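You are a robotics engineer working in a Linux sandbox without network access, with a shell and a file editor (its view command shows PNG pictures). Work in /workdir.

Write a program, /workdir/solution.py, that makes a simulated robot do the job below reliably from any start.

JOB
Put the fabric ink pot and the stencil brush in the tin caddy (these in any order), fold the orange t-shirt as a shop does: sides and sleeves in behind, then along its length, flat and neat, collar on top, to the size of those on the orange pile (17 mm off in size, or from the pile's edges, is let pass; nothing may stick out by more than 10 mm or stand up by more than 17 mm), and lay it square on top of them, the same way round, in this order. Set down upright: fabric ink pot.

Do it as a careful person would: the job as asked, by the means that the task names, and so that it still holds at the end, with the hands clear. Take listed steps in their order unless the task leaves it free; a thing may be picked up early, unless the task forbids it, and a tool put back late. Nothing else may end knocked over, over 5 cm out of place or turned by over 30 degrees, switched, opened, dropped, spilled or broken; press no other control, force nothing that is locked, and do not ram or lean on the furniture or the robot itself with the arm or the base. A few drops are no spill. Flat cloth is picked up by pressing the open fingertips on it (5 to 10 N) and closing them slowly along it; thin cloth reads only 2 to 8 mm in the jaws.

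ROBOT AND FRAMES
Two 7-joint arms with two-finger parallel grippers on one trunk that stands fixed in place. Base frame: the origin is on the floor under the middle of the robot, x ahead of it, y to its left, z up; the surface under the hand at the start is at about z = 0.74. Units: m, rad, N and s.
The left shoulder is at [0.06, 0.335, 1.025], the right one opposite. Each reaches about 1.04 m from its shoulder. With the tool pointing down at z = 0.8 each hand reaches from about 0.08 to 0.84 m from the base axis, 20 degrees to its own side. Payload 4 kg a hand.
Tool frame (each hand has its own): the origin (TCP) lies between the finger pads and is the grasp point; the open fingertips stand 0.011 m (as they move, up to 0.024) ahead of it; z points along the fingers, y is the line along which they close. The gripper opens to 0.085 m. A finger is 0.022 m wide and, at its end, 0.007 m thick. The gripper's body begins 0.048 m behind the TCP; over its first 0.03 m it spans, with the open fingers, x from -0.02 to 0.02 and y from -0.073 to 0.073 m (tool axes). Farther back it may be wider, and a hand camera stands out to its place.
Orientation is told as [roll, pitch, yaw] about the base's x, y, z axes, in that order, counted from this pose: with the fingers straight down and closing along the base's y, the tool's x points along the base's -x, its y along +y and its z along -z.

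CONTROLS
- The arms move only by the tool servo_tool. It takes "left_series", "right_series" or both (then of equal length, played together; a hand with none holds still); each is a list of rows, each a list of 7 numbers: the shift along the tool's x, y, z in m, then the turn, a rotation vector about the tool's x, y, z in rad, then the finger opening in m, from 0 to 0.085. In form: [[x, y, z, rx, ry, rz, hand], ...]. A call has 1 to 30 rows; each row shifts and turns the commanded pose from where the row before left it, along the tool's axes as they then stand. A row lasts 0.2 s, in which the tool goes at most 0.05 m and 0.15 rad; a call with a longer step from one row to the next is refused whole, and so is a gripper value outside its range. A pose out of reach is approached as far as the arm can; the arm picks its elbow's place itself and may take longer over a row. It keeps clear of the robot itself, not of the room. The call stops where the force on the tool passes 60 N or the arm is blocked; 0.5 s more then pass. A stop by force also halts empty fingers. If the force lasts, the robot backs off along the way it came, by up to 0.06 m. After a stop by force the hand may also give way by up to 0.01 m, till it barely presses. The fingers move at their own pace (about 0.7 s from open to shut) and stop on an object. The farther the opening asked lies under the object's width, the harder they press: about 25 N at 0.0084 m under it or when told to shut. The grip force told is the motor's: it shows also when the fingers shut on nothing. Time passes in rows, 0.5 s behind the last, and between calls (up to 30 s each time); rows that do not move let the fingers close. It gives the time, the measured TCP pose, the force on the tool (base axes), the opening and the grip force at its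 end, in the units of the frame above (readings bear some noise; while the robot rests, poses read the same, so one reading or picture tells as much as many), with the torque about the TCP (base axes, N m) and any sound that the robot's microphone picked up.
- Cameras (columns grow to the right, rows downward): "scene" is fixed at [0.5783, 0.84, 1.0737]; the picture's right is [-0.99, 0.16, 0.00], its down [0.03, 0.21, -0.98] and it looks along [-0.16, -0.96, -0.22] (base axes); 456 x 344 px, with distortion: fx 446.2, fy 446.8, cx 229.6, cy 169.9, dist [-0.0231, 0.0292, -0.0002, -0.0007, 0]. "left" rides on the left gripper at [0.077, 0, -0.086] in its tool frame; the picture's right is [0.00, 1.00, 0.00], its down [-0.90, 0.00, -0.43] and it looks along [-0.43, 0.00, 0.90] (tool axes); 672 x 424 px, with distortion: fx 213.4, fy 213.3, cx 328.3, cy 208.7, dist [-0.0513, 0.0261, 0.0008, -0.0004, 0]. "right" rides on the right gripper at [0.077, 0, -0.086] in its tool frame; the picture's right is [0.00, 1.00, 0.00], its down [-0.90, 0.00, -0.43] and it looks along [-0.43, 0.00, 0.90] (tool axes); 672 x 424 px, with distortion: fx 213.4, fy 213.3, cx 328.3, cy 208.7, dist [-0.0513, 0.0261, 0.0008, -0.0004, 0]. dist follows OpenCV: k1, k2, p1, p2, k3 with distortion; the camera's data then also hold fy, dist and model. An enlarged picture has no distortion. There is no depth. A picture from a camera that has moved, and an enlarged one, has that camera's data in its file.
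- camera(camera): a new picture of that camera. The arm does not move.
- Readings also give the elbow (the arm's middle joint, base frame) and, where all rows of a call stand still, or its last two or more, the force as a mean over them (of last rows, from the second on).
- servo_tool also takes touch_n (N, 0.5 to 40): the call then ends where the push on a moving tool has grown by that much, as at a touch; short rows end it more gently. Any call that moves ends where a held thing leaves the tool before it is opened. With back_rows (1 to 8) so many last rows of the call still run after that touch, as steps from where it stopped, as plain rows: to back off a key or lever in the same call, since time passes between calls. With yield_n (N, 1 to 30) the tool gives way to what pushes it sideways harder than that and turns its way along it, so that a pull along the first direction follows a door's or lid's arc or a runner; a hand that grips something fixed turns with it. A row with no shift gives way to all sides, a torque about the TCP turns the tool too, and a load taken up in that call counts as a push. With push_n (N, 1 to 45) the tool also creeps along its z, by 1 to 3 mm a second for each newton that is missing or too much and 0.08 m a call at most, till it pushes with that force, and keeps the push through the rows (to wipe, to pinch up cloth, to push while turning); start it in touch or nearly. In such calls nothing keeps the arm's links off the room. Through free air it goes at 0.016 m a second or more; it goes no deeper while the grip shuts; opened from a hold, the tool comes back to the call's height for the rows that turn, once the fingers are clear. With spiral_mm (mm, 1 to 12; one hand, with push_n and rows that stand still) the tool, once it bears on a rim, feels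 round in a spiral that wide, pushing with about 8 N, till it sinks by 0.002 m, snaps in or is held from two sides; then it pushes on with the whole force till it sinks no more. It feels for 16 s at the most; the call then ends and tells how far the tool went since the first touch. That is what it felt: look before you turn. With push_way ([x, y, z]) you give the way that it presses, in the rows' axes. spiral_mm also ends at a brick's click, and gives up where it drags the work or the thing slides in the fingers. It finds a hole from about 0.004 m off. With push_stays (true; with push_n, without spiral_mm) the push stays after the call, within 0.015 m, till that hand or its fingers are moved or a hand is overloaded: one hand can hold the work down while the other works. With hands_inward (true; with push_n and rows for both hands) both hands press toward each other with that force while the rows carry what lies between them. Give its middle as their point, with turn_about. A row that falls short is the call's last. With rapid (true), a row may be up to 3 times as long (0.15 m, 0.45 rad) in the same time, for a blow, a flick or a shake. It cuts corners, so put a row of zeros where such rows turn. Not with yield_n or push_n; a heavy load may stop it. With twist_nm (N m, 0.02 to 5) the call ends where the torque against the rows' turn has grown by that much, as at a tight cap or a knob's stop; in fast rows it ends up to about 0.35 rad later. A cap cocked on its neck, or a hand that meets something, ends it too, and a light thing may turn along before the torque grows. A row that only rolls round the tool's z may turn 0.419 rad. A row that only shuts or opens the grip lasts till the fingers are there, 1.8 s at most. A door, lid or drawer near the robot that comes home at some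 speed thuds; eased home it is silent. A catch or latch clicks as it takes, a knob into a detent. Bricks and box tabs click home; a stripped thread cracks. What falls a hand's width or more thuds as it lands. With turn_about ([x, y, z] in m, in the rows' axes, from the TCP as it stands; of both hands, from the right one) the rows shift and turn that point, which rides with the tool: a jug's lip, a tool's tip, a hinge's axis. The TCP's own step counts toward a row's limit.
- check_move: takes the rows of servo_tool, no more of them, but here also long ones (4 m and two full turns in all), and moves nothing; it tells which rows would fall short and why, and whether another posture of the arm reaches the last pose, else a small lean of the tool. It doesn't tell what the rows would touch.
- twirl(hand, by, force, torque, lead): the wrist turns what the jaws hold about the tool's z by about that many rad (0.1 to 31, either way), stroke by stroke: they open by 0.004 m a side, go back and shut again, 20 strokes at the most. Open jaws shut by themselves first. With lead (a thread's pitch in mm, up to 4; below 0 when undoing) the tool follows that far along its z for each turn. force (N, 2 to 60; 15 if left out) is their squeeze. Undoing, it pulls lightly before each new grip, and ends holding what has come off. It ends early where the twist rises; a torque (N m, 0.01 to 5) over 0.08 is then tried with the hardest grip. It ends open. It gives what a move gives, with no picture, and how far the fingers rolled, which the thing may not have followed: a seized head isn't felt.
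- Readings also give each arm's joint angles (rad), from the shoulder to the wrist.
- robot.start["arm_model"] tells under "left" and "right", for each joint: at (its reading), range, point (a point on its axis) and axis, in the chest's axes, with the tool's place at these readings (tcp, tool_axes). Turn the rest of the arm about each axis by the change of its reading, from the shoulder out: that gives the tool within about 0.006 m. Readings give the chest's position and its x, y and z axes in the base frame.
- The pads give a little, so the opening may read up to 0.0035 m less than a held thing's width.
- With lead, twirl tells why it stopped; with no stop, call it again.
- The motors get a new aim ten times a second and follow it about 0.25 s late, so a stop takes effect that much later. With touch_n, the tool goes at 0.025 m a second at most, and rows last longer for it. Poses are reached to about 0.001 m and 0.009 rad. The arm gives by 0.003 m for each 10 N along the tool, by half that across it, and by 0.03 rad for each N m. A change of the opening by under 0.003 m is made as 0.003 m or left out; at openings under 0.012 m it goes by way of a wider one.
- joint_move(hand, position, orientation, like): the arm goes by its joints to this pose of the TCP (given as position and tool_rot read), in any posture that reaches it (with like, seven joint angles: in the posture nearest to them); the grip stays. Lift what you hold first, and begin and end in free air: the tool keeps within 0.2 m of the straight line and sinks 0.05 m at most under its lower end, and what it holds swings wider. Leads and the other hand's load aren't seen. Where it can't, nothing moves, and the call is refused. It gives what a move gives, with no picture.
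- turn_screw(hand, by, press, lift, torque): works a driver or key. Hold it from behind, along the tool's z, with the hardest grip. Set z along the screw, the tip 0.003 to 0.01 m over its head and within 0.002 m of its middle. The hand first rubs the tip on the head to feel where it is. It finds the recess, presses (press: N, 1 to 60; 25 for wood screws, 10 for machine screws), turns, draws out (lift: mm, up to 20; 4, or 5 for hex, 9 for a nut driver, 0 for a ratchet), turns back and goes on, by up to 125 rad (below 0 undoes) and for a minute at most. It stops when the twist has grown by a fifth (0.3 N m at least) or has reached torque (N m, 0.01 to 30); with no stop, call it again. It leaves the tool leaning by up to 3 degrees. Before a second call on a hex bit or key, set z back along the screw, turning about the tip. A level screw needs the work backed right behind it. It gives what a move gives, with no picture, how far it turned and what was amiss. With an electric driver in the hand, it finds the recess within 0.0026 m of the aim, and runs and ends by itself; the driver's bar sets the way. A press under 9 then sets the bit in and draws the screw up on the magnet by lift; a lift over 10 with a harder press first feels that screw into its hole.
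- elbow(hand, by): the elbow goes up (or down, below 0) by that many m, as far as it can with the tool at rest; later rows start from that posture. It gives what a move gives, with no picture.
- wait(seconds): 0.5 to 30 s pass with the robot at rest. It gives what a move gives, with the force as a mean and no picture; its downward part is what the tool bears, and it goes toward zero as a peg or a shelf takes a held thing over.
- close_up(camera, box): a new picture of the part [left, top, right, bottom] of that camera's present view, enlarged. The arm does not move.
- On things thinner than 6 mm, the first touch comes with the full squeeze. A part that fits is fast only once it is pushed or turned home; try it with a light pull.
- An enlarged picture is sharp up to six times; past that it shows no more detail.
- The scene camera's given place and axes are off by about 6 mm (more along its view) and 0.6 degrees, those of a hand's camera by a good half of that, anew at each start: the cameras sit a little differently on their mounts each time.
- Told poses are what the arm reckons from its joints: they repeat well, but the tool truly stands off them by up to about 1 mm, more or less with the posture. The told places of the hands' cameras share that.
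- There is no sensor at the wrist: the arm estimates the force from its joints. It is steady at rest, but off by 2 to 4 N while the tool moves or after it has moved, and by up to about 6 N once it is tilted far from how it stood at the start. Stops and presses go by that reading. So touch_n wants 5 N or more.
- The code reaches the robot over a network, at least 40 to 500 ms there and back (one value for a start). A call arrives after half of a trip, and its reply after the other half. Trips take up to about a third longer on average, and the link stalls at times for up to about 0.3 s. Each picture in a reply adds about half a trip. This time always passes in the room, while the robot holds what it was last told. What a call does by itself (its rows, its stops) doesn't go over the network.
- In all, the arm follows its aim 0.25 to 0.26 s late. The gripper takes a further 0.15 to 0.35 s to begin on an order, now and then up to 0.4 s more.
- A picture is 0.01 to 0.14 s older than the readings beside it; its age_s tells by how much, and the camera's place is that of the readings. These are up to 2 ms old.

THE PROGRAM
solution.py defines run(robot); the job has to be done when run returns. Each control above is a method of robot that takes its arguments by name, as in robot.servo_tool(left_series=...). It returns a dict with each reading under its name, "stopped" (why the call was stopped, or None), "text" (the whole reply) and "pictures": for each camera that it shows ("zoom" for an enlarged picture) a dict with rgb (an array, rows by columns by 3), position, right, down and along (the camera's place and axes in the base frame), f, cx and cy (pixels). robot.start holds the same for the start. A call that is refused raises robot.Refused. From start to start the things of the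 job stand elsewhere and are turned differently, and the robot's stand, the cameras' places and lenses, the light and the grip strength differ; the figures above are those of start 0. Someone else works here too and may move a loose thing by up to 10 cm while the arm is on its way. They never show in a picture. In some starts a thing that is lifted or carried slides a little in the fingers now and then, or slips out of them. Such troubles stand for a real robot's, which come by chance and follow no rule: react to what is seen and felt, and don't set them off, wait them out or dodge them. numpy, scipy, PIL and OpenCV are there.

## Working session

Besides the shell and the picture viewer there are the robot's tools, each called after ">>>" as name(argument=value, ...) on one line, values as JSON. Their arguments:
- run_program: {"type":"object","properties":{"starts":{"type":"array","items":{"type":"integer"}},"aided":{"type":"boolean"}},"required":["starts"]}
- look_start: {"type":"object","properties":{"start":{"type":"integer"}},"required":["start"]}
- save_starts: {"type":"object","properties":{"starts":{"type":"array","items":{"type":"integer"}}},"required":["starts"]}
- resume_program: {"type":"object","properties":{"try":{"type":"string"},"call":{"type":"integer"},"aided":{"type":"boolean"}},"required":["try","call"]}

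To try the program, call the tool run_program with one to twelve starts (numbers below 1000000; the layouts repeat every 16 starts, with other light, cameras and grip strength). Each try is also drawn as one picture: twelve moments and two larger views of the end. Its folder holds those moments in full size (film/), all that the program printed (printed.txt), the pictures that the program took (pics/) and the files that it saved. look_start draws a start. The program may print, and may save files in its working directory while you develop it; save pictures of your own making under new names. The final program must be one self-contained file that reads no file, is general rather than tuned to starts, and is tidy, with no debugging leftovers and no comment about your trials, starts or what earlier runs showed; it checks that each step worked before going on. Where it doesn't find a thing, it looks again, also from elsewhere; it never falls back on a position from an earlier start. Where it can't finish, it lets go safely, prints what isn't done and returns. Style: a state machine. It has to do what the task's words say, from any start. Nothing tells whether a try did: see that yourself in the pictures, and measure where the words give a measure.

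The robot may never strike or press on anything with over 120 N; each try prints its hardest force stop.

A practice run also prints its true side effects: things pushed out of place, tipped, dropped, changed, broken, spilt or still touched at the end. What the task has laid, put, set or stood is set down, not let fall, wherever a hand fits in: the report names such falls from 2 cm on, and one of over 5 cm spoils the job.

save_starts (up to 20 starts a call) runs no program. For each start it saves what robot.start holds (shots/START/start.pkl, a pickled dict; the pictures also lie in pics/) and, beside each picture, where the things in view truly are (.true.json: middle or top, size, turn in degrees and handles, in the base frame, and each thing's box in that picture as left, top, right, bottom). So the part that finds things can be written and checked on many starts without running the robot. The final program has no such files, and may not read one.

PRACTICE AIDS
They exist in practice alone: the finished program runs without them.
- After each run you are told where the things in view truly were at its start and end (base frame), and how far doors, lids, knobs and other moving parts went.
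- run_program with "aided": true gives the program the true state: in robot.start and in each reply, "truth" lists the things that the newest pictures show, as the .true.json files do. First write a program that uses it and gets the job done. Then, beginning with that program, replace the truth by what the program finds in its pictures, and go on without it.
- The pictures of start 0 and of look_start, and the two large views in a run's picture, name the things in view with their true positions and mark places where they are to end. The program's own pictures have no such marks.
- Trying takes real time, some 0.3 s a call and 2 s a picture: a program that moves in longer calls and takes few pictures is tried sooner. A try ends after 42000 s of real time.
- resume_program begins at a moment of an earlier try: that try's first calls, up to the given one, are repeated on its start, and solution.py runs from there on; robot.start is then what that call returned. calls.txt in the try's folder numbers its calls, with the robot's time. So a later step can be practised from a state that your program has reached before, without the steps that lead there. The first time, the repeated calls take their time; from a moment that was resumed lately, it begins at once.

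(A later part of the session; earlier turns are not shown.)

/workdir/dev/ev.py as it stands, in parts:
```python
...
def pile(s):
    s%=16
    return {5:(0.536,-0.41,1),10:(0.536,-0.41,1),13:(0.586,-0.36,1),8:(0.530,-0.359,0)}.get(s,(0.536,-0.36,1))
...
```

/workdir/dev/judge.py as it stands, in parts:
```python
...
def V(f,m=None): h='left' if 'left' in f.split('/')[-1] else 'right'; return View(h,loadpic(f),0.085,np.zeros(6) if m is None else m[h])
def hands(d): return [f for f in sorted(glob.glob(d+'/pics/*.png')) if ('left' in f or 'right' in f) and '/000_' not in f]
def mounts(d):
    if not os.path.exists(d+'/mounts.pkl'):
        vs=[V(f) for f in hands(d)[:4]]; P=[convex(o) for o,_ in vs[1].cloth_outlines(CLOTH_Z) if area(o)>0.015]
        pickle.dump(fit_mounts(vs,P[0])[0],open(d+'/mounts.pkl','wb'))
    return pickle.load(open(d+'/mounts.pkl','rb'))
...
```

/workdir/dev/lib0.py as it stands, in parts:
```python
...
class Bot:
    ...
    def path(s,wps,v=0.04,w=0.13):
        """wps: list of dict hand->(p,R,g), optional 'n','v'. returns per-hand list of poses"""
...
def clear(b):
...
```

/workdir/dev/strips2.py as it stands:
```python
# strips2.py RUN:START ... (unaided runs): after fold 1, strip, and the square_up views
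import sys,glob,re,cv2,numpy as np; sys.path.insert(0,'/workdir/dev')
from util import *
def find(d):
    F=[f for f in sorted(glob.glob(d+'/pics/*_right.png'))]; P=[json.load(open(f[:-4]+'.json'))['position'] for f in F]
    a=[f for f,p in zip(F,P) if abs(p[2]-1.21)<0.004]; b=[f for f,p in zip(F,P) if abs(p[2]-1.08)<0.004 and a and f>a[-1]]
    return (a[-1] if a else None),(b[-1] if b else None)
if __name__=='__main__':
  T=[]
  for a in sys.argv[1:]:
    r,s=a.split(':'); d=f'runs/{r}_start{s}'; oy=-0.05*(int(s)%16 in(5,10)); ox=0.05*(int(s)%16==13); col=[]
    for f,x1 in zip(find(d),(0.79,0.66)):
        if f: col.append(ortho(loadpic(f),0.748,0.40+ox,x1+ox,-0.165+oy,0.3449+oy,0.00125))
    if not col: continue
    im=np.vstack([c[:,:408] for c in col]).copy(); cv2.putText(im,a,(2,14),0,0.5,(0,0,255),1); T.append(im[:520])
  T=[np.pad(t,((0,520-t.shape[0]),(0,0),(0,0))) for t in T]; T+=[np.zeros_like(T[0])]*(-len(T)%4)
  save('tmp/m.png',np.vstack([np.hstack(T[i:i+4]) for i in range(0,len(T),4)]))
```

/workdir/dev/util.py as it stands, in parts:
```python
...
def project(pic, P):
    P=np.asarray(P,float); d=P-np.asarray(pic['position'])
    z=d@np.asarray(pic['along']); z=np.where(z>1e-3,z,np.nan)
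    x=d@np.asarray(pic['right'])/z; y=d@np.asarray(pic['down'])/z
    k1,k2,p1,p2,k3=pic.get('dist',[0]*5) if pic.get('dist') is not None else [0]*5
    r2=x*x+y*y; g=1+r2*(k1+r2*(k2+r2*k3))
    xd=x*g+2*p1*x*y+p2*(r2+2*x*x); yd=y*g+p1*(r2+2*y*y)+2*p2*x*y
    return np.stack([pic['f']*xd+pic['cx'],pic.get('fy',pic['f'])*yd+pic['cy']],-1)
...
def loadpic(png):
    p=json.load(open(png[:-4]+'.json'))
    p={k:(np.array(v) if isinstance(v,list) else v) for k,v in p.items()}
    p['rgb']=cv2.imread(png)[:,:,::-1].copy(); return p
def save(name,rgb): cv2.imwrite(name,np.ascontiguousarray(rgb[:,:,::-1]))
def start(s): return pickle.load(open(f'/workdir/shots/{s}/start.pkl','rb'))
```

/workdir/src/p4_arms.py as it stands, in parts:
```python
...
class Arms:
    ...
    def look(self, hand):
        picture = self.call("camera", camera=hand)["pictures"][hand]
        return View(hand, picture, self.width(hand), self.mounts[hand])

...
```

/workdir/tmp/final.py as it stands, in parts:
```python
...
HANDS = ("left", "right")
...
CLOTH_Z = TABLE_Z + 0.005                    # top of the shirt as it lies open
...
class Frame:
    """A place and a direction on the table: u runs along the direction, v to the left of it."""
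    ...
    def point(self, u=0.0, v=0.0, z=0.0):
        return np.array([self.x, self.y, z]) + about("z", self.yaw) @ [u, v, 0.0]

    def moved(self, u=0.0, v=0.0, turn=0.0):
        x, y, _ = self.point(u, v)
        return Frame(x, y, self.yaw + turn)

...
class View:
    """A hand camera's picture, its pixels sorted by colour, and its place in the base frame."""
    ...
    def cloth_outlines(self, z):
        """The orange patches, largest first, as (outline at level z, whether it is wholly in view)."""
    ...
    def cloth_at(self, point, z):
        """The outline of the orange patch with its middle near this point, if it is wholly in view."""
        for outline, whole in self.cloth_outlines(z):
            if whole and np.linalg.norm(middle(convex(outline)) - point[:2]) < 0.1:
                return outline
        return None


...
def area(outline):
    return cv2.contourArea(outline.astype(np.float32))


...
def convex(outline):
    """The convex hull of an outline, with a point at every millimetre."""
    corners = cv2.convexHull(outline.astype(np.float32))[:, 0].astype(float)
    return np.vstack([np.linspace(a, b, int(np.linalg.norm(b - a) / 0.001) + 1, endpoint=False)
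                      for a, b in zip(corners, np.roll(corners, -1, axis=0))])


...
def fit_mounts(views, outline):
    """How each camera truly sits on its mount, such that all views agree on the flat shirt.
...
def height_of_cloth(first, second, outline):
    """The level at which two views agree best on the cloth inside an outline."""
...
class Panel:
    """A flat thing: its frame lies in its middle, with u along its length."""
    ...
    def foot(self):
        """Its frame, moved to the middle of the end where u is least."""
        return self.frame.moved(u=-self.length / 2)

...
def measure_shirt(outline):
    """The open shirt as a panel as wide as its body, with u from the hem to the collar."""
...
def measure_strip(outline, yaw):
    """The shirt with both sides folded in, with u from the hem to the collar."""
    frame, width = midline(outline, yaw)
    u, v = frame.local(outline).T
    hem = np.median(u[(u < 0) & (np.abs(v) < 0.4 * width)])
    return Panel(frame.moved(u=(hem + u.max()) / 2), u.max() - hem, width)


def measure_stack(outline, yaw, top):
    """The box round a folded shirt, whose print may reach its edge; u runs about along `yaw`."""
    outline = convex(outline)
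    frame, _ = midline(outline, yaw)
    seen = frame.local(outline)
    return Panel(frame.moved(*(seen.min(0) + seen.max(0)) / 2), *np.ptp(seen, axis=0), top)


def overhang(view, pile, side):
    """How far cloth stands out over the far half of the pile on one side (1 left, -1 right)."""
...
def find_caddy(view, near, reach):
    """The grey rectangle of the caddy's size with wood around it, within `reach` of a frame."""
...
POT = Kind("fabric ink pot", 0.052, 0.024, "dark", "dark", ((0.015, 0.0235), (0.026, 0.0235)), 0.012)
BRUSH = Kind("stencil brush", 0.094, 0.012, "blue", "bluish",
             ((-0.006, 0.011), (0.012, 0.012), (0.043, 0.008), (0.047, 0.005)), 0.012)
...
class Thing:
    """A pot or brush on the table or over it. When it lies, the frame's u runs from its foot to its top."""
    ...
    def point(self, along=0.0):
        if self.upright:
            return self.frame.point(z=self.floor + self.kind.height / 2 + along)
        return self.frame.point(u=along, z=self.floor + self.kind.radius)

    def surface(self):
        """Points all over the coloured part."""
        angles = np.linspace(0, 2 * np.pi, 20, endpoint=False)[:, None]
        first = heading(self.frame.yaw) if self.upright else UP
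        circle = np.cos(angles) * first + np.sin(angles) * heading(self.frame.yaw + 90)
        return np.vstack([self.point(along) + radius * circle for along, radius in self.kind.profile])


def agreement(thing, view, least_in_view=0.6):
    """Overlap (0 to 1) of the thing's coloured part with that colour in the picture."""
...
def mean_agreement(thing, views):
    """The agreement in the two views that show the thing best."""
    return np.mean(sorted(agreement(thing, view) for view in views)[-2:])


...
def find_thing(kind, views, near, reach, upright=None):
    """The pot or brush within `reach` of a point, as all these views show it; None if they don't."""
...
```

>>> save_starts(starts=[220,221,222,223,224,225,226,227,228,229,230,231,232,233,234,235,236,237,238,239])

```text
shots/220: start.pkl, pics/000_scene.true.json, pics/000_right.true.json, pics/000_left.true.json
shots/221: start.pkl, pics/000_scene.true.json, pics/000_right.true.json, pics/000_left.true.json
shots/222: start.pkl, pics/000_scene.true.json, pics/000_right.true.json, pics/000_left.true.json
shots/223: start.pkl, pics/000_scene.true.json, pics/000_right.true.json, pics/000_left.true.json
shots/224: start.pkl, pics/000_scene.true.json, pics/000_right.true.json, pics/000_left.true.json
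shots/225: start.pkl, pics/000_scene.true.json, pics/000_right.true.json, pics/000_left.true.json
shots/226: start.pkl, pics/000_scene.true.json, pics/000_right.true.json, pics/000_left.true.json
shots/227: start.pkl, pics/000_scene.true.json, pics/000_right.true.json, pics/000_left.true.json
shots/228: start.pkl, pics/000_scene.true.json, pics/000_right.true.json, pics/000_left.true.json
shots/229: start.pkl, pics/000_scene.true.json, pics/000_right.true.json, pics/000_left.true.json
shots/230: start.pkl, pics/000_scene.true.json, pics/000_right.true.json, pics/000_left.true.json
shots/231: start.pkl, pics/000_scene.true.json, pics/000_right.true.json, pics/000_left.true.json
shots/232: start.pkl, pics/000_scene.true.json, pics/000_right.true.json, pics/000_left.true.json
shots/233: start.pkl, pics/000_scene.true.json, pics/000_right.true.json, pics/000_left.true.json
shots/234: start.pkl, pics/000_scene.true.json, pics/000_right.true.json, pics/000_left.true.json
shots/235: start.pkl, pics/000_scene.true.json, pics/000_right.true.json, pics/000_left.true.json
shots/236: start.pkl, pics/000_scene.true.json, pics/000_right.true.json, pics/000_left.true.json
shots/237: start.pkl, pics/000_scene.true.json, pics/000_right.true.json, pics/000_left.true.json
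shots/238: start.pkl, pics/000_scene.true.json, pics/000_right.true.json, pics/000_left.true.json
shots/239: start.pkl, pics/000_scene.true.json, pics/000_right.true.json, pics/000_left.true.json
```

>>> save_starts(starts=[240,241,242,243,244,245,246,247,248,249,250,251,252,253,254,255,256,257,258,259])

```text
shots/240: start.pkl, pics/000_scene.true.json, pics/000_right.true.json, pics/000_left.true.json
shots/241: start.pkl, pics/000_scene.true.json, pics/000_right.true.json, pics/000_left.true.json
shots/242: start.pkl, pics/000_scene.true.json, pics/000_right.true.json, pics/000_left.true.json
shots/243: start.pkl, pics/000_scene.true.json, pics/000_right.true.json, pics/000_left.true.json
shots/244: start.pkl, pics/000_scene.true.json, pics/000_right.true.json, pics/000_left.true.json
shots/245: start.pkl, pics/000_scene.true.json, pics/000_right.true.json, pics/000_left.true.json
shots/246: start.pkl, pics/000_scene.true.json, pics/000_right.true.json, pics/000_left.true.json
shots/247: start.pkl, pics/000_scene.true.json, pics/000_right.true.json, pics/000_left.true.json
shots/248: start.pkl, pics/000_scene.true.json, pics/000_right.true.json, pics/000_left.true.json
shots/249: start.pkl, pics/000_scene.true.json, pics/000_right.true.json, pics/000_left.true.json
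shots/250: start.pkl, pics/000_scene.true.json, pics/000_right.true.json, pics/000_left.true.json
shots/251: start.pkl, pics/000_scene.true.json, pics/000_right.true.json, pics/000_left.true.json
shots/252: start.pkl, pics/000_scene.true.json, pics/000_right.true.json, pics/000_left.true.json
shots/253: start.pkl, pics/000_scene.true.json, pics/000_right.true.json, pics/000_left.true.json
shots/254: start.pkl, pics/000_scene.true.json, pics/000_right.true.json, pics/000_left.true.json
shots/255: start.pkl, pics/000_scene.true.json, pics/000_right.true.json, pics/000_left.true.json
shots/256: start.pkl, pics/000_scene.true.json, pics/000_right.true.json, pics/000_left.true.json
shots/257: start.pkl, pics/000_scene.true.json, pics/000_right.true.json, pics/000_left.true.json
shots/258: start.pkl, pics/000_scene.true.json, pics/000_right.true.json, pics/000_left.true.json
shots/259: start.pkl, pics/000_scene.true.json, pics/000_right.true.json, pics/000_left.true.json
```

>>> save_starts(starts=[260,261,262,263,264,265,266,267,268,269,270,271,272,273,274,275,276,277,278,279])

```text
shots/260: start.pkl, pics/000_scene.true.json, pics/000_right.true.json, pics/000_left.true.json
shots/261: start.pkl, pics/000_scene.true.json, pics/000_right.true.json, pics/000_left.true.json
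shots/262: start.pkl, pics/000_scene.true.json, pics/000_right.true.json, pics/000_left.true.json
shots/263: start.pkl, pics/000_scene.true.json, pics/000_right.true.json, pics/000_left.true.json
shots/264: start.pkl, pics/000_scene.true.json, pics/000_right.true.json, pics/000_left.true.json
shots/265: start.pkl, pics/000_scene.true.json, pics/000_right.true.json, pics/000_left.true.json
shots/266: start.pkl, pics/000_scene.true.json, pics/000_right.true.json, pics/000_left.true.json
shots/267: start.pkl, pics/000_scene.true.json, pics/000_right.true.json, pics/000_left.true.json
shots/268: start.pkl, pics/000_scene.true.json, pics/000_right.true.json, pics/000_left.true.json
shots/269: start.pkl, pics/000_scene.true.json, pics/000_right.true.json, pics/000_left.true.json
shots/270: start.pkl, pics/000_scene.true.json, pics/000_right.true.json, pics/000_left.true.json
shots/271: start.pkl, pics/000_scene.true.json, pics/000_right.true.json, pics/000_left.true.json
shots/272: start.pkl, pics/000_scene.true.json, pics/000_right.true.json, pics/000_left.true.json
shots/273: start.pkl, pics/000_scene.true.json, pics/000_right.true.json, pics/000_left.true.json
shots/274: start.pkl, pics/000_scene.true.json, pics/000_right.true.json, pics/000_left.true.json
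shots/275: start.pkl, pics/000_scene.true.json, pics/000_right.true.json, pics/000_left.true.json
shots/276: start.pkl, pics/000_scene.true.json, pics/000_right.true.json, pics/000_left.true.json
shots/277: start.pkl, pics/000_scene.true.json, pics/000_right.true.json, pics/000_left.true.json
shots/278: start.pkl, pics/000_scene.true.json, pics/000_right.true.json, pics/000_left.true.json
shots/279: start.pkl, pics/000_scene.true.json, pics/000_right.true.json, pics/000_left.true.json
```

```bash
cd /workdir; python3 - <<'E'
import sys; sys.path.insert(0,'dev')
from util import *
T=[]
for s in range(200,280):
    p=start(s)['pictures']['right']; im=cv2.resize(p['rgb'],(224,141),interpolation=cv2.INTER_AREA); cv2.putText(im,str(s),(2,12),0,0.45,(0,0,255),1); T.append(im)
save('tmp/m.png',np.vstack([np.hstack(T[i:i+8]) for i in range(0,80,8)]))
print(json.load(open('shots/200/pics/000_right.true.json')))
print(json.load(open('runs/032_start101/pics/075_right.json')))
E
```

```text
{'time_s': 0.0, 'things': [{'name': 'fabric ink pot', 'centre': [0.526, -0.217, 0.766], 'size': [0.048, 0.048, 0.052], 'yaw': -81.0, 'tilt': 0, 'foot_top_z': [0.74, 0.792], 'box': [301, 191, 325, 222]}, {'name': 'tin caddy', 'top': [0.735, -0.365, 0.743], 'size': [0.156, 0.106], 'yaw': -90.0}, {'name': 'stencil brush', 'centre': [0.608, 0.306, 0.752], 'size': [0.024, 0.024, 0.094], 'yaw': 137.0, 'tilt': 90, 'foot_top_z': [0.74, 0.764], 'box': [515, 220, 562, 251]}, {'name': 'orange t-shirt', 'centre': [0.646, -0.005, 0.742], 'corners': [[0.761, -0.258, 0.743], [0.761, 0.247, 0.743], [0.415, 0.161, 0.742], [0.415, -0.172, 0.742]], 'top_z': 0.748, 'own_corners': [[0.415, 0.161, 0.742], [0.415, -0.172, 0.742], [0.761, -0.258, 0.743], [0.761, 0.247, 0.743]], 'lies_open': 1.0, 'neck': [0.849, -0.005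, 0.742], 'box': [298, 148, 504, 309]}, {'name': 'folded orange t-shirt', 'centre': [0.53, -0.359, 0.771], 'size': [0.189, 0.229, 0.021], 'yaw': -90.0, 'tilt': 0, 'foot_top_z': [0.761, 0.782], 'box': [192, 153, 292, 252]}, {'name': 'folded orange t-shirt', 'centre': [0.528, -0.368, 0.75], 'size': [0.189, 0.229, 0.021], 'yaw': -93.0, 'tilt': 0, 'foot_top_z': [0.738, 0.762], 'box': [196, 148, 285, 194]}, {'name': 'checked napkin', 'centre': [0.607, 0.469, 0.76], 'corners': [[0.7, 0.426, 0.743], [0.706, 0.527, 0.741], [0.493, 0.545, 0.741], [0.492, 0.408, 0.745]], 'top_z': 0.815, 'own_corners': [[0.706, 0.527, 0.741], [0.653, 0.406, 0.741], [0.652, 0.416, 0.756], [0.493, 0.545, 0.741]], 'lies_open': 0.28, 'box': [562, 167, 700, 281]}]}
{'position': [0.7364, -0.41, 1.0397], 'right': [-0.0049, -1.0, -0.0033], 'down': [-0.938, 0.0034, 0.3469], 'along': [-0.3469, 0.0047, -0.938], 'f': 213.4, 'cx': 328.3, 'cy': 208.7, 'fy': 213.3, 'dist': [-0.0513, 0.0261, 0.0008, -0.0004, 0], 'model': 'radial', 'age_s': 0.033}
```

View /workdir/tmp/m.png

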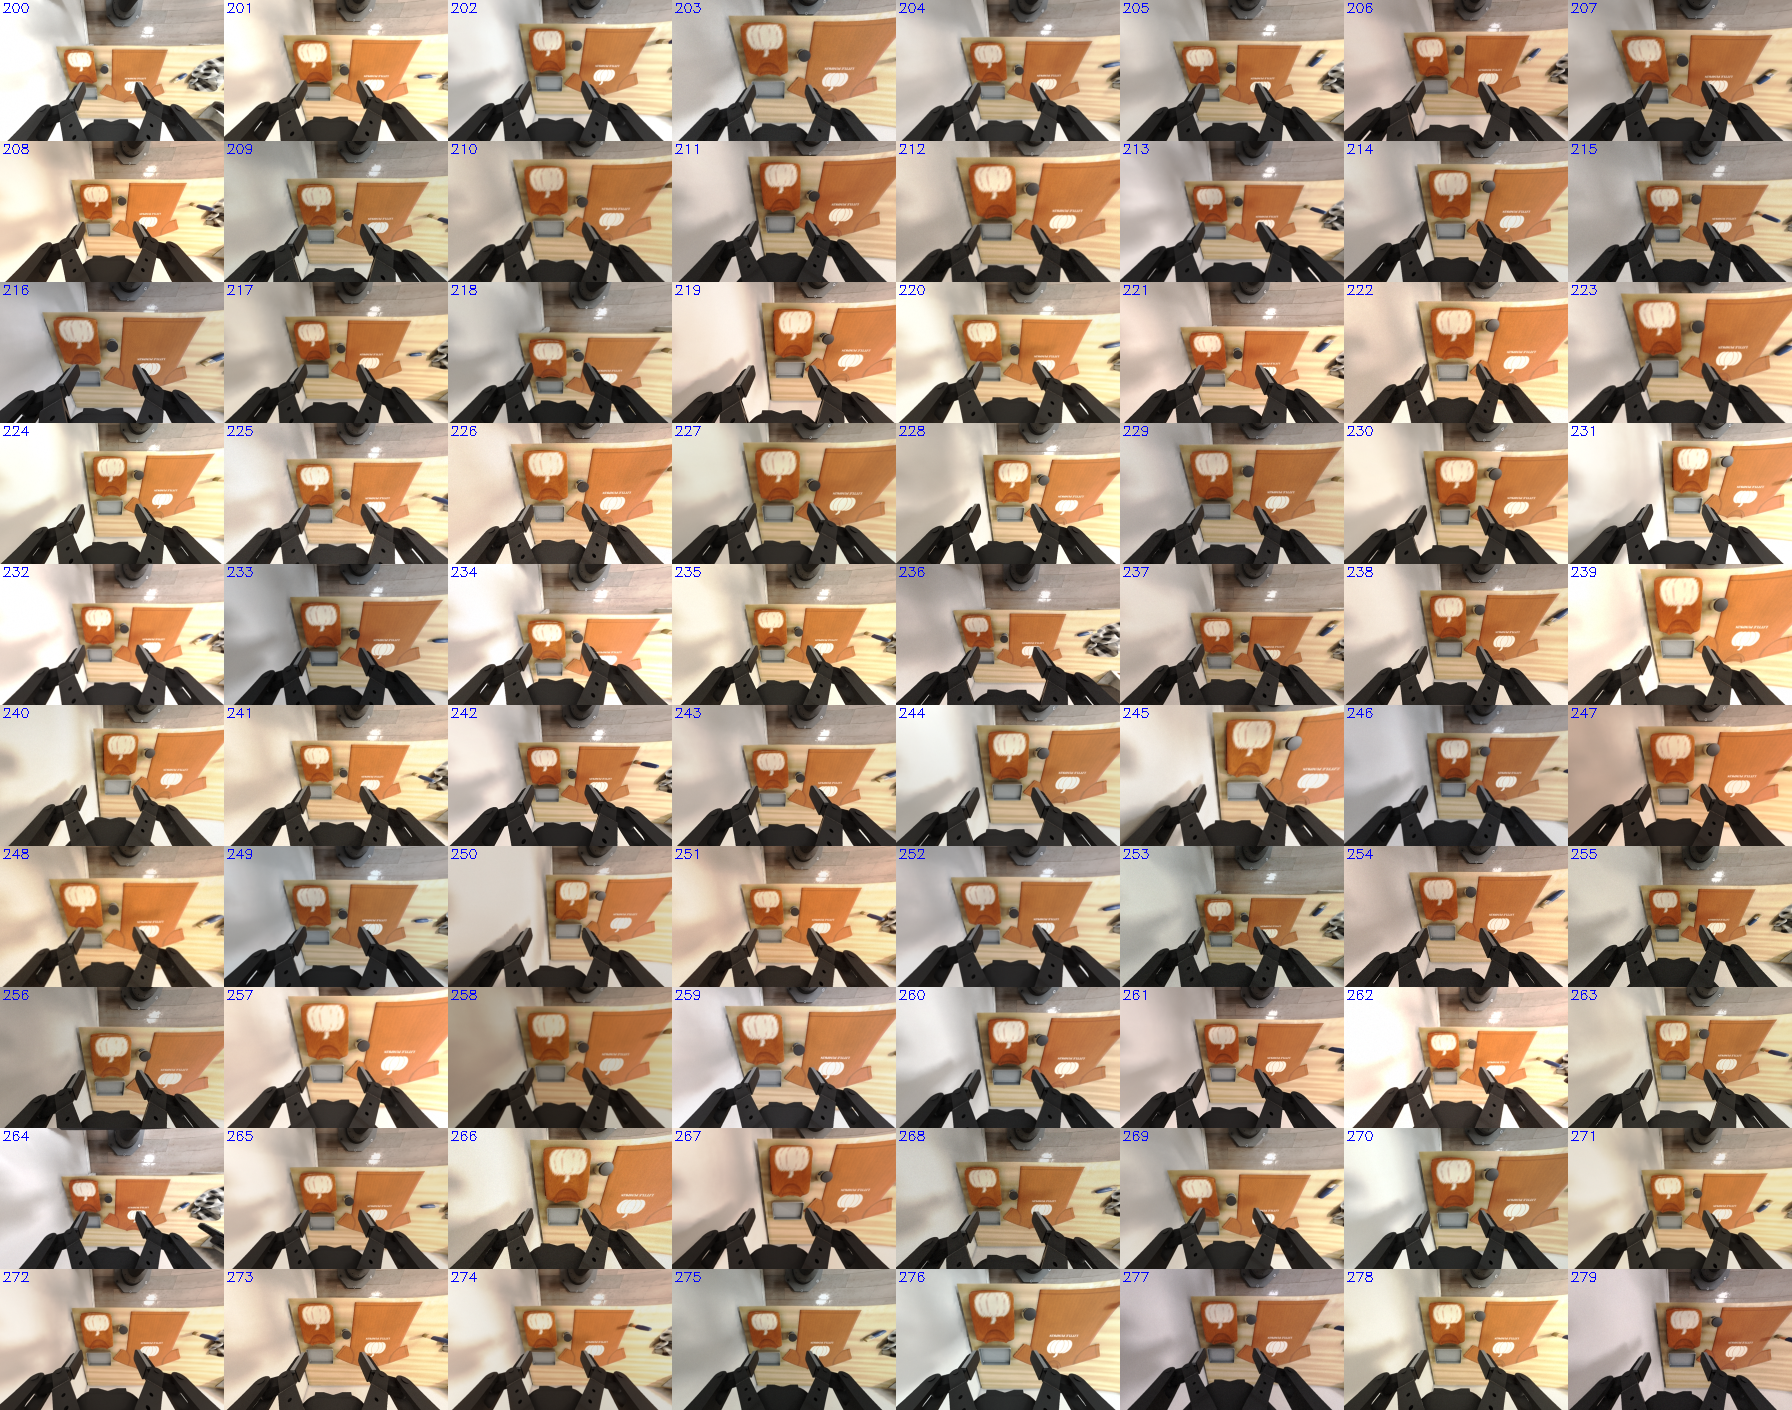

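```bash
cd /workdir; cat > dev/col.py <<'E'
import sys,glob; sys.path.insert(0,'/workdir/dev')
from util import *
def patch(p,c,hx,hy):
    X,Y=np.meshgrid(np.linspace(-hx,hx,9),np.linspace(-hy,hy,9)); uv=project(p,np.stack([X+c[0],Y+c[1],X*0+c[2]],-1)).astype(np.float32)
    return np.median(cv2.remap(p['rgb'].astype(np.float32),uv[...,0],uv[...,1],1).reshape(-1,3),0)+6
def lr(c): return np.log(c[0]/c[1]),np.log(c[0]/c[2])
R=[]
for s in range(200,280):
    p=start(s)['pictures']['right']; ox=0.05*(s%16==13); oy=-0.05*(s%16 in(5,10))
    rgb=cv2.GaussianBlur(p['rgb'].astype(np.float32),(0,0),0.8)+6
    cad=patch(p,(0.725+ox,-0.365+oy,0.743),.02,.03); cl=patch(p,(0.5+ox,-0.06+oy,0.745),.05,.05); tb=patch(p,(0.46+ox,-0.24+oy,0.74),.02,.01)
    palm=np.mean(rgb[385:420,270:390].reshape(-1,3),0)
    red=np.log(rgb[...,0]/rgb[...,1]); w=np.log(rgb[...,0]/rgb[...,2]); m=(red>.36)&(w>.8); m[228:]=0; ca=np.median(rgb[m],0)
    R.append([s,*lr(cad),*lr(palm),*lr(cl),*lr(ca),*lr(tb),cad[1],palm[1],cl[0],tb[1]])
R=np.array(R); np.set_printoptions(precision=2,suppress=True,linewidth=200)
print('s cad(r,w) palm(r,w) cloth(r,w) clothall(r,w) table(r,w) cadG palmG clothR tableG')
print(np.percentile(R,[0,5,50,95,100],axis=0)); print(R[np.argsort(R[:,2])][[0,1,2,3,4,-5,-4,-3,-2,-1]])
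for n,i in(('palm',3),('cloth',5),('clothall',7),('table',9)):
    for k in(0,1):
        c=np.polyfit(R[:,i+k],R[:,1+k],1); print(n,'rw'[k],c,'resid %.3f'%np.std(R[:,1+k]-np.polyval(c,R[:,i+k])),'diff sd %.3f mean %.3f'%(np.std(R[:,1+k]-R[:,i+k]),np.mean(R[:,1+k]-R[:,i+k])),'raw sd %.3f'%np.std(R[:,1+k]))
E
python3 dev/col.py; python3 - <<'E'
import sys; sys.path.insert(0,'/workdir/dev')
from util import *
p=loadpic('/workdir/runs/032_start101/pics/075_right.png'); rgb=cv2.GaussianBlur(p['rgb'].astype(np.float32),(0,0),0.8)+6
for n,(x,y) in dict(caddy=(330,140),brush=(293,100),brush2=(290,95),lid=(365,110),palm=(330,400),cloth=(180,150),table=(300,40)).items():
    c=rgb[y-1:y+2,x-1:x+2].mean((0,1)); print(n,c.round(),np.log(c[0]/c[1]).round(2),np.log(c[0]/c[2]).round(2))
E
```

```text
s cad(r,w) palm(r,w) cloth(r,w) clothall(r,w) table(r,w) cadG palmG clothR tableG
[[200.    -0.05  -0.07  -0.04  -0.03   0.39   0.88   0.4    0.95   0.06   0.24 122.1   31.27 162.69 124.31]
 [203.95  -0.04  -0.05  -0.01  -0.01   0.42   0.96   0.41   0.97   0.09   0.27 130.52  34.71 173.05 153.56]
 [239.5    0.02   0.05   0.06   0.12   0.47   1.09   0.47   1.08   0.14   0.38 148.53  44.23 199.56 180.89]
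 [275.05   0.05   0.13   0.12   0.25   0.54   1.21   0.53   1.2    0.2    0.49 173.87  61.15 239.46 216.13]
 [279.     0.09   0.16   0.16   0.3    0.55   1.27   0.57   1.25   0.23   0.63 189.81  64.27 255.68 229.  ]]
[[249.    -0.05  -0.07  -0.01  -0.03   0.41   0.98   0.41   0.97   0.09   0.25 134.22  37.86 172.46 170.35]
 [233.    -0.03  -0.06  -0.01  -0.02   0.47   1.01   0.47   1.01   0.09   0.27 123.57  31.97 173.06 170.47]
 [276.    -0.05  -0.06  -0.04  -0.03   0.39   0.95   0.4    0.99   0.08   0.24 164.66  49.17 197.38 195.59]
 [246.    -0.02  -0.06   0.    -0.03   0.46   0.99   0.45   0.98   0.09   0.27 136.99  36.89 172.11 149.91]
 [216.    -0.03  -0.05   0.01  -0.01   0.44   0.99   0.44   0.98   0.11   0.27 137.41  54.69 172.72 168.04]
 [258.     0.05   0.13   0.12   0.26   0.51   1.17   0.5    1.16   0.16   0.45 122.1   34.48 179.53 161.12]
 [208.     0.05   0.13   0.12   0.25   0.51   1.21   0.51   1.21   0.19   0.47 171.61  47.46 238.38 209.4 ]
 [251.     0.08   0.16   0.16   0.29   0.54   1.27   0.54   1.25   0.22   0.5  149.26  46.53 221.05 188.74]
 [247.     0.09   0.16   0.15   0.26   0.52   1.14   0.52   1.15   0.23   0.63 150.75  40.23 215.67 126.96]
 [248.     0.06   0.16   0.13   0.3    0.51   1.24   0.5    1.23   0.21   0.5  156.02  48.5  226.6  201.66]]
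palm r [ 0.64 -0.02] resid 0.009 diff sd 0.018 mean -0.043 raw sd 0.028
palm w [ 0.61 -0.03] resid 0.017 diff sd 0.036 mean -0.072 raw sd 0.052
cloth r [ 0.55 -0.25] resid 0.020 diff sd 0.026 mean -0.461 raw sd 0.028
cloth w [ 0.47 -0.46] resid 0.037 diff sd 0.056 mean -1.041 raw sd 0.052
clothall r [ 0.5  -0.22] resid 0.021 diff sd 0.028 mean -0.458 raw sd 0.028
clothall w [ 0.53 -0.53] resid 0.036 diff sd 0.049 mean -1.035 raw sd 0.052
table r [ 0.72 -0.09] resid 0.013 diff sd 0.017 mean -0.132 raw sd 0.028
table w [ 0.68 -0.21] resid 0.023 diff sd 0.032 mean -0.331 raw sd 0.052
caddy [146. 157. 160.] -0.07 -0.09
brush [ 59.  83. 133.] -0.34 -0.81
brush2 [ 62.  90. 144.] -0.38 -0.85
lid [55. 56. 58.] -0.03 -0.06
palm [41. 40. 39.] 0.01 0.05
cloth [147.  81.  49.] 0.6 1.11
table [178. 167. 133.] 0.06 0.29
```

```bash
cd /workdir; cat > dev/cases.py <<'E'
# collects (picture, thing) cases and cloth pictures from runs 030-032 -> tmp/cases.pkl
import sys,re,json; sys.path.insert(0,'/workdir/dev')
from judge import *
from strips2 import find
C=[];K=[]
for d in sorted(glob.glob('runs/03[012]_start*')):
    s=int(d.split('start')[1]); m=mounts(d); ox=0.05*(s%16==13); oy=-0.05*(s%16 in(5,10))
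    T={t['name']:t for c in('scene','left','right') for t in json.load(open(f'shots/{s%16+208}/pics/000_{c}.true.json'))['things'] if 'centre' in t}
    F=hands(d); a,b=find(d); F0=[f for f in F if a is None or f<a]
    for i,f in enumerate(F0):
        v=V(f,m)
        for kind in(POT,BRUSH):
            for tag,near in(('table',np.array(T[kind.name]['centre'])),('caddy',np.array([0.755+ox,-0.398+oy,0]) if kind is POT else np.array([0.747+ox,-0.329+oy,0]))):
                t=find_thing(kind,[v],near,0.012 if tag=='table' else 0.022,T[kind.name]['tilt']<45)
                if t: C.append((f,kind.name,tag,t.frame.x,t.frame.y,t.frame.yaw,t.upright,agreement(t,v)))
                elif s==101 and kind is BRUSH and tag=='caddy' and f.split('/')[-1][:3] in('075','080','084','089'): C.append((f,kind.name,tag,.761,-.374,0,True,0))
    print(d,len(C),flush=True)
pickle.dump(C,open('tmp/cases.pkl','wb'))
E
time python3 dev/cases.py | tail -2
```

```text
runs/032_start110 909
runs/032_start111 938
real	0m54.074s
user	0m51.168s
sys	0m2.739s
```

```bash
cd /workdir; cat > dev/bw.py <<'E'
import sys; sys.path.insert(0,'/workdir/dev')
from judge import *
C=pickle.load(open('tmp/cases.pkl','rb')); np.set_printoptions(precision=2,suppress=True,linewidth=200)
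R={}; tiles=[]
for f,k,tag,x,y,yaw,up,sc in C:
    kind=POT if 'pot' in k else BRUSH; d=f.split('/pics')[0]; v=V(f,mounts(d)); t=Thing(kind,Frame(x,y,yaw),up); raw=loadpic(f)['rgb']
    rgb=cv2.GaussianBlur(raw.astype(np.float32),(0,0),0.8)+6; w=np.log(rgb[...,0]/rgb[...,2])
    h=cv2.convexHull(v.project(t.surface()).astype(np.float32))[:,0]; m=cv2.fillConvexPoly(np.zeros(w.shape,np.uint8),h.round().astype(np.int32),1)
    ins=(cv2.erode(m,np.ones((3,3)))>0)&v.clear; out=(cv2.dilate(m,np.ones((13,13)))>cv2.dilate(m,np.ones((7,7))))&v.clear
    if ins.sum()<10: continue
    R.setdefault((k,tag,up),[]).append([sc,*np.percentile(w[ins],[20,50,80]),*np.percentile(w[out],[10,50]),np.log(np.median(rgb[...,1][ins])/np.median(rgb[...,1][out])),ins.sum()])
    if kind is BRUSH: tiles.append((np.median(w[ins]),f,h,raw))
for k,r in R.items(): print(k,len(r),'score, w20 w50 w80 in, w10 w50 out, shade, n'); print(np.percentile(r,[0,5,50,95,100],axis=0))
tiles.sort(key=lambda t:-t[0]); T=[]
for w,f,h,raw in tiles[:24]:
    c=h.mean(0); r=max(np.ptp(h,axis=0))*0.8+4; M=np.array([[r/75,0,c[0]-r],[0,r/75,c[1]-r]]); im=cv2.warpAffine(raw,M,(150,150),flags=cv2.WARP_INVERSE_MAP|cv2.INTER_CUBIC); cv2.putText(im,'%.2f %s'%(w,f[14:].replace('/pics/',':')[:-4]),(1,10),0,0.35,(255,0,0),1); T.append(im)
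save('tmp/m.png',np.vstack([np.hstack(T[i:i+8]) for i in range(0,24,8)]))
E
python3 dev/bw.py
```

```text
('fabric ink pot', 'table', True) 343 score, w20 w50 w80 in, w10 w50 out, shade, n
[[   0.55   -0.08   -0.07   -0.06    0.03    0.28   -1.06  267.  ]
 [   0.68   -0.03   -0.01    0.03    0.17    0.34   -1.01  281.  ]
 [   0.87    0.11    0.12    0.2     0.31    0.48   -0.87  589.  ]
 [   0.98    0.19    0.21    0.33    0.44    0.63   -0.5  3076.4 ]
 [   0.98    0.26    0.29    0.46    0.56    0.75   -0.38 3442.  ]]
('stencil brush', 'table', True) 167 score, w20 w50 w80 in, w10 w50 out, shade, n
[[   0.65   -0.85   -0.71   -0.42    0.03    0.13   -1.46   64.  ]
 [   0.75   -0.73   -0.61   -0.31    0.11    0.2    -1.42   67.3 ]
 [   0.85   -0.5    -0.36   -0.14    0.28    0.34   -0.63  173.  ]
 [   0.95   -0.31   -0.17   -0.      0.37    0.44   -0.46  851.7 ]
 [   0.97   -0.23   -0.12    0.1     0.41    0.56   -0.28 1002.  ]]
('fabric ink pot', 'caddy', True) 261 score, w20 w50 w80 in, w10 w50 out, shade, n
[[   0.55   -0.09   -0.06   -0.05   -0.84   -0.11   -0.97  401.  ]
 [   0.68   -0.07   -0.05   -0.04   -0.31   -0.07   -0.89  426.  ]
 [   0.83    0.11    0.12    0.14   -0.03    0.08   -0.74  866.  ]
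 [   0.93    0.21    0.22    0.23    0.08    0.23   -0.63 5180.  ]
 [   0.96    0.25    0.28    0.33    0.13    0.45   -0.42 6286.  ]]
('stencil brush', 'caddy', True) 42 score, w20 w50 w80 in, w10 w50 out, shade, n
[[   0.     -1.05   -0.93   -0.78   -0.14   -0.1    -0.58  185.  ]
 [   0.     -0.98   -0.86   -0.71   -0.1    -0.05   -0.45  197.1 ]
 [   0.67   -0.71   -0.62   -0.46    0.03    0.09   -0.35  432.  ]
 [   0.78   -0.53   -0.48   -0.32    0.13    0.21   -0.28  526.65]
 [   0.81    0.04    0.08    0.09    0.15    0.23   -0.26 3064.  ]]
('stencil brush', 'table', False) 106 score, w20 w50 w80 in, w10 w50 out, shade, n
[[   0.7    -0.73   -0.66   -0.5     0.05    0.09   -0.92  136.  ]
 [   0.73   -0.71   -0.59   -0.45    0.11    0.22   -0.83  147.25]
 [   0.88   -0.55   -0.41   -0.26    0.22    0.33   -0.52  196.  ]
 [   0.92   -0.34   -0.22   -0.08    0.42    0.48   -0.42 1510.5 ]
 [   0.94   -0.32   -0.2    -0.06    0.42    0.54   -0.37 1644.  ]]
('stencil brush', 'caddy', False) 19 score, w20 w50 w80 in, w10 w50 out, shade, n
[[  0.55  -0.84  -0.65  -0.41  -0.48  -0.04  -0.3  198.  ]
 [  0.56  -0.83  -0.65  -0.41  -0.15  -0.03  -0.29 203.4 ]
 [  0.6   -0.64  -0.5   -0.28  -0.     0.1   -0.24 574.  ]
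 [  0.66  -0.55  -0.42  -0.18   0.08   0.13  -0.2  665.4 ]
 [  0.69  -0.52  -0.4   -0.1    0.1    0.13  -0.18 669.  ]]
```

View /workdir/tmp/m.png

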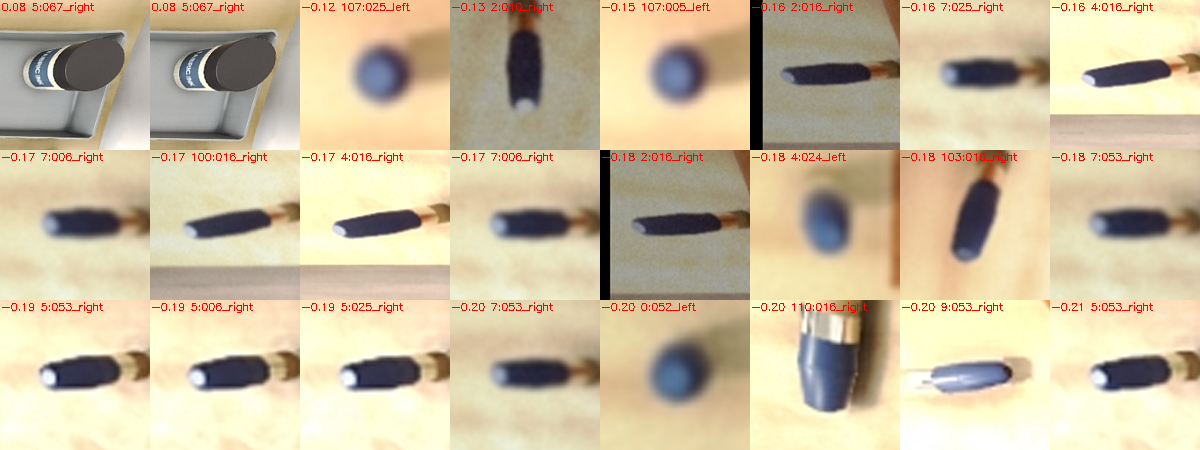

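```bash
cd /workdir; cat > dev/stress.py <<'E'
# stress.py things|cloth|caddy [glob]: perception on recorded pictures with added cast and gain
import sys,json,re; sys.path.insert(0,'/workdir/dev')
from judge import *
from strips2 import find
from multiprocessing import Pool
PERT={'as is':(0,0,1),'cool':(-.08,0,1),'warm':(.08,0,1),'bright':(0,0,1.18),'dim':(0,0,.8),'cool bright':(-.05,-.02,1.12),'warm bright':(.05,.02,1.12)}
def W(f,m,p):
    w,r,g=PERT[p]; pic=loadpic(f); pic['rgb']=np.clip(pic['rgb']*g*np.exp([w/2+r,0,-w/2+r]),0,255).astype(np.uint8); h='left' if 'left' in f.split('/')[-1] else 'right'
    return View(h,pic,0.085,m[h])
pos=lambda f:np.array(json.load(open(f[:-4]+'.json'))['position'])
def info(d):
    s=int(d.split('start')[1]); return s,mounts(d),0.05*(s%16==13),-0.05*(s%16 in(5,10)),hands(d)
def things(d):
    s,m,ox,oy,F=info(d); out=[]; a,_=find(d); F=[f for f in F[7:] if a is None or f<a][:24]
    T={t['name']:t for c in('scene','left','right') for t in json.load(open(f'shots/{s%16+208}/pics/000_{c}.true.json'))['things'] if 'centre' in t}
    Z=[pos(f) for f in F]; pairs=[i for i in range(len(F)-1) if 'left' in F[i] and Z[i][2]>1.25 and Z[i+1][2]>1.25]
    checks=[i for i in range(len(F)) if abs(Z[i][2]-1.04)<.003 and Z[i][1]<-.3]; cases=[]
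    for kind,i0,c in((POT,pairs[0],checks[0]),(BRUSH,min(i for i in pairs if i>checks[0]),checks[-1])):
        c0=np.array(T[kind.name]['centre']); up=T[kind.name]['tilt']<45
        cases+=[(kind,'outlook',F[i0:i0+2],np.array([.64+ox,oy]),.55,None,c0),(kind,'near1',[F[i0+2]],c0,.13,up,c0),(kind,'near2',[F[i0+3]],c0,.13,up,c0)]
        e=np.array([.756+ox,-.399+oy] if kind is POT else [.759+ox,-.327+oy] if up else [.736+ox,-.331+oy])
        cases.append((kind,'caddy'+'LU'[up],[F[c]],e,.04,up,e))
        if kind is POT: i1=min(i for i in pairs if i>checks[0]); cases.append((kind,'outlook in',F[i1:i1+2],np.array([.64+ox,oy]),.55,None,e))
        elif s==101: cases.append((kind,'outlook in',F[c+1:c+3],np.array([.64+ox,oy]),.55,None,e))
    for p in PERT:
        for kind,tag,fs,near,reach,up,true in cases:
            vs=[W(f,m,p) for f in fs]; t=find_thing(kind,vs,near,reach,up)
            out.append((kind.name[-5:]+' '+tag,p,d[5:],0 if t is None else mean_agreement(t,vs),np.nan if t is None else np.linalg.norm(t.point()[:2]-true[:2])*1e3))
    return out
def caddy(d):
    s,m,ox,oy,F=info(d); out=[]; e=np.array([.735+ox,-.365+oy]); a,_=find(d)
    B=[f for f in F[7:] if (a is None or f<a) and 'right' in f and pos(f)[2]<.98 and np.linalg.norm(pos(f)[:2]-[.72+ox,-.2+oy])<.06][:2]
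    for p in PERT:
        for tag,f,near,reach in [('survey',F[1],Frame(.655,-.17),.35)]+[('beside',f,Frame(*e),.11) for f in B]:
            v=W(f,m,p)
            if tag=='beside': v.clear[228:]=False
            c=find_caddy(v,near,reach); out.append((tag,p,d[5:],0 if c is None else 1-abs(c.frame.yaw)/100,np.nan if c is None else np.linalg.norm(c.frame.point()[:2]-e)*1e3))
    return out
def cloth(d):
    s,m,ox,oy,F=info(d); out=[]; a,b=find(d); P=Frame(*pile(s))
    if a is None: return out
    sh=F[F.index(a)-1]
    for p in PERT:
        def add(tag,fn):
            try: out.append((tag,p,d[5:],*fn()))
            except Exception as e: out.append((tag,p,d[5:],0,np.nan))
        def shirt():
            x=measure_shirt(W(sh,m,p).cloth_at(np.array([.64+ox,oy-.06]),CLOTH_Z)); return x.length,np.linalg.norm(x.foot.point()[:2]-[.415+ox,-.005+oy])*1e3
        def half():
            o=W(a,m,p).cloth_at(np.array([.58+ox,oy+.095]),CLOTH_Z); return np.ptp(o[:,1]),(np.ptp(convex(o),axis=0).prod()-area(o))*1e3
        def strip():
            x=measure_strip(W(b,m,p).cloth_at(np.array([.52+ox,oy+.095]),CLOTH_Z+.005),90); return x.length,x.width*1e3
        def stack():
            x=measure_stack(W(F[6],m,p).cloth_at(P.point(),.772),0,.782); return x.length,np.linalg.norm(x.frame.point()-P.point())*1e3
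        def survey():
            vs=[W(f,{h:np.zeros(6) for h in HANDS},p) for f in F[:4]]; Q=[convex(o) for o,_ in vs[1].cloth_outlines(CLOTH_Z) if area(o)>0.015]
            mm,e=fit_mounts(vs,Q[0]); return height_of_cloth(W(F[5],mm,p),W(F[4],mm,p),Q[1]),e*1e3
        def hang():
            i=max(k for k,f in enumerate(F) if 'left' in f); Q=Panel(P.moved(v=-.0015),.2165,.185,.782)
            return 1+overhang(W(F[i],m,p),Q,1),overhang(W(F[i+1],m,p),Q,-1)*1e3
        for fn in(shirt,half,strip,stack,survey)+(hang,)*(F[-1]!=b): add(fn.__name__,fn)
    return out
if __name__=='__main__':
    D=sorted(d for g in sys.argv[2:] or ['03[12]'] for d in glob.glob(f'runs/{g}_start*')); R=sum(Pool(2).map(globals()[sys.argv[1]],D,1),[]); pickle.dump(R,open(f'tmp/stress_{sys.argv[1]}.pkl','wb'))
    for tag in dict.fromkeys(r[0] for r in R):
        for name,Q in(('as is',[r for r in R if r[0]==tag and r[1]=='as is']),('pert',[r for r in R if r[0]==tag and r[1]!='as is'])):
            ok=[r for r in Q if r[3]>0]; bad=[(r[2][4:],r[1]) for r in Q if not r[3]>0]; f=lambda i,n:np.percentile([r[i] for r in ok],[0,5,50,95,100]).round(n).tolist() if ok else ''
            print('%-17s %-5s n=%3d'%(tag,name,len(Q)),f(3,3),f(4,1),'MISS',len(bad),bad[:3])
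E
export OMP_NUM_THREADS=1 OPENBLAS_NUM_THREADS=1; time python3 dev/stress.py things; time python3 dev/stress.py cloth; time python3 dev/stress.py caddy
```

```text
k pot outlook     as is n= 24 [0.735, 0.787, 0.849, 0.893, 0.894] [0.3, 0.4, 1.8, 3.1, 3.2] MISS 0 []
k pot outlook     pert  n=144 [0.69, 0.744, 0.846, 0.894, 0.908] [0.1, 0.5, 1.9, 3.3, 4.3] MISS 0 []
k pot near1       as is n= 24 [0.918, 0.929, 0.969, 0.978, 0.979] [0.2, 0.4, 1.3, 2.9, 3.1] MISS 0 []
k pot near1       pert  n=144 [0.882, 0.922, 0.968, 0.978, 0.98] [0.1, 0.3, 1.4, 3.1, 3.3] MISS 0 []
k pot near2       as is n= 24 [0.933, 0.958, 0.976, 0.982, 0.982] [0.7, 0.8, 1.5, 2.8, 3.0] MISS 0 []
k pot near2       pert  n=144 [0.906, 0.949, 0.976, 0.982, 0.983] [0.5, 0.7, 1.6, 2.9, 3.1] MISS 0 []
k pot caddyU      as is n= 24 [0.843, 0.886, 0.914, 0.94, 0.941] [0.6, 0.8, 2.7, 5.4, 5.5] MISS 0 []
k pot caddyU      pert  n=144 [0.841, 0.884, 0.914, 0.94, 0.943] [0.5, 0.7, 2.7, 5.5, 5.5] MISS 0 []
k pot outlook in  as is n= 24 [0.555, 0.562, 0.739, 0.781, 0.794] [2.0, 2.4, 5.7, 815.9, 897.2] MISS 2 [('start10', 'as is'), ('start101', 'as is')]
k pot outlook in  pert  n=144 [0.552, 0.562, 0.741, 0.786, 0.798] [1.4, 2.3, 5.7, 858.8, 897.8] MISS 12 [('start10', 'warm'), ('start10', 'bright'), ('start10', 'warm bright')]
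brush outlook     as is n= 24 [0.634, 0.655, 0.803, 0.883, 0.897] [0.7, 0.8, 1.9, 3.3, 4.0] MISS 1 [('start107', 'as is')]
brush outlook     pert  n=144 [0.568, 0.626, 0.801, 0.878, 0.895] [0.3, 0.5, 1.9, 9.7, 39.6] MISS 5 [('start10', 'warm'), ('start107', 'warm'), ('start107', 'bright')]
brush near1       as is n= 24 [0.796, 0.825, 0.913, 0.95, 0.951] [0.4, 1.0, 1.7, 4.0, 4.7] MISS 0 []
brush near1       pert  n=144 [0.711, 0.799, 0.904, 0.95, 0.959] [0.3, 0.6, 1.7, 3.9, 5.1] MISS 0 []
brush near2       as is n= 24 [0.812, 0.831, 0.9, 0.96, 0.967] [0.2, 0.4, 2.2, 4.3, 4.5] MISS 1 [('start107', 'as is')]
brush near2       pert  n=144 [0.75, 0.809, 0.901, 0.947, 0.966] [0.1, 0.3, 2.1, 4.4, 36.0] MISS 6 [('start107', 'cool'), ('start107', 'warm'), ('start107', 'bright')]
brush caddyU      as is n= 15 [0.659, 0.674, 0.735, 0.79, 0.801] [0.7, 1.0, 2.8, 4.7, 6.5] MISS 1 [('start101', 'as is')]
brush caddyU      pert  n= 90 [0.562, 0.634, 0.738, 0.873, 0.913] [0.5, 1.0, 2.7, 6.1, 7.7] MISS 10 [('start0', 'cool'), ('start1', 'cool'), ('start5', 'cool')]
brush caddyL      as is n=  9 [0.551, 0.564, 0.619, 0.678, 0.69] [3.3, 3.4, 7.3, 9.2, 10.1] MISS 0 []
brush caddyL      pert  n= 54 [0.552, 0.574, 0.62, 0.703, 0.747] [1.6, 2.4, 5.7, 8.1, 8.5] MISS 5 [('start104', 'cool'), ('start105', 'cool'), ('start105', 'cool bright')]
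brush outlook in  as is n=  1   MISS 1 [('start101', 'as is')]
brush outlook in  pert  n=  6   MISS 6 [('start101', 'cool'), ('start101', 'warm'), ('start101', 'bright')]
shirt             as is n= 23 [0.437, 0.44, 0.441, 0.444, 0.444] [1.5, 1.7, 3.5, 5.4, 6.4] MISS 0 []
shirt             pert  n=138 [0.437, 0.439, 0.441, 0.444, 0.445] [1.5, 1.7, 3.5, 5.5, 6.4] MISS 2 [('start105', 'bright'), ('start105', 'warm bright')]
half              as is n= 23 [0.446, 0.447, 0.451, 0.456, 0.458] [37.0, 38.1, 38.9, 40.1, 40.6] MISS 0 []
half              pert  n=138 [0.392, 0.446, 0.451, 0.456, 0.458] [37.0, 37.6, 38.9, 40.6, 66.7] MISS 0 []
strip             as is n= 23 [0.38, 0.43, 0.434, 0.439, 0.442] [148.6, 171.7, 176.7, 182.0, 183.2] MISS 0 []
strip             pert  n=138 [0.352, 0.376, 0.434, 0.439, 0.442] [106.1, 166.8, 176.4, 182.0, 183.3] MISS 0 []
stack             as is n= 23 [0.215, 0.215, 0.217, 0.218, 0.219] [0.7, 1.1, 1.7, 3.2, 3.7] MISS 0 []
stack             pert  n=138 [0.214, 0.215, 0.216, 0.219, 0.219] [0.7, 1.1, 1.7, 3.4, 3.8] MISS 0 []
survey            as is n= 23 [0.773, 0.774, 0.777, 0.779, 0.782] [0.2, 0.2, 0.2, 0.3, 0.3] MISS 0 []
survey            pert  n=138 [0.773, 0.774, 0.777, 0.779, 0.782] [0.2, 0.2, 0.2, 0.3, 0.4] MISS 0 []
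hang              as is n= 22 [1.0, 1.0, 1.003, 1.014, 1.014] [0.0, 0.0, 3.0, 9.3, 10.0] MISS 0 []
hang              pert  n=132 [1.0, 1.0, 1.003, 1.014, 1.015] [0.0, 0.0, 4.0, 9.4, 10.0] MISS 0 []
survey            as is n= 24 [1.0, 1.0, 1.0, 1.0, 1.0] [1.4, 1.4, 1.4, 3.2, 4.2] MISS 0 []
survey            pert  n=144 [0.985, 0.987, 1.0, 1.0, 1.0] [0.4, 1.4, 1.4, 4.2, 5.6] MISS 0 []
beside            as is n= 48 [0.985, 0.985, 1.0, 1.0, 1.0] [1.0, 1.0, 2.2, 4.1, 6.1] MISS 0 []
beside            pert  n=288 [0.1, 0.985, 1.0, 1.0, 1.0] [1.0, 1.0, 2.2, 6.1, 34.7] MISS 5 [('start101', 'cool'), ('start105', 'cool'), ('start105', 'bright')]
real	1m6.894s
user	2m7.774s
sys	0m2.152s

real	1m37.382s
user	2m37.970s
sys	0m26.342s

real	1m58.316s
user	3m29.939s
sys	0m10.317s
```

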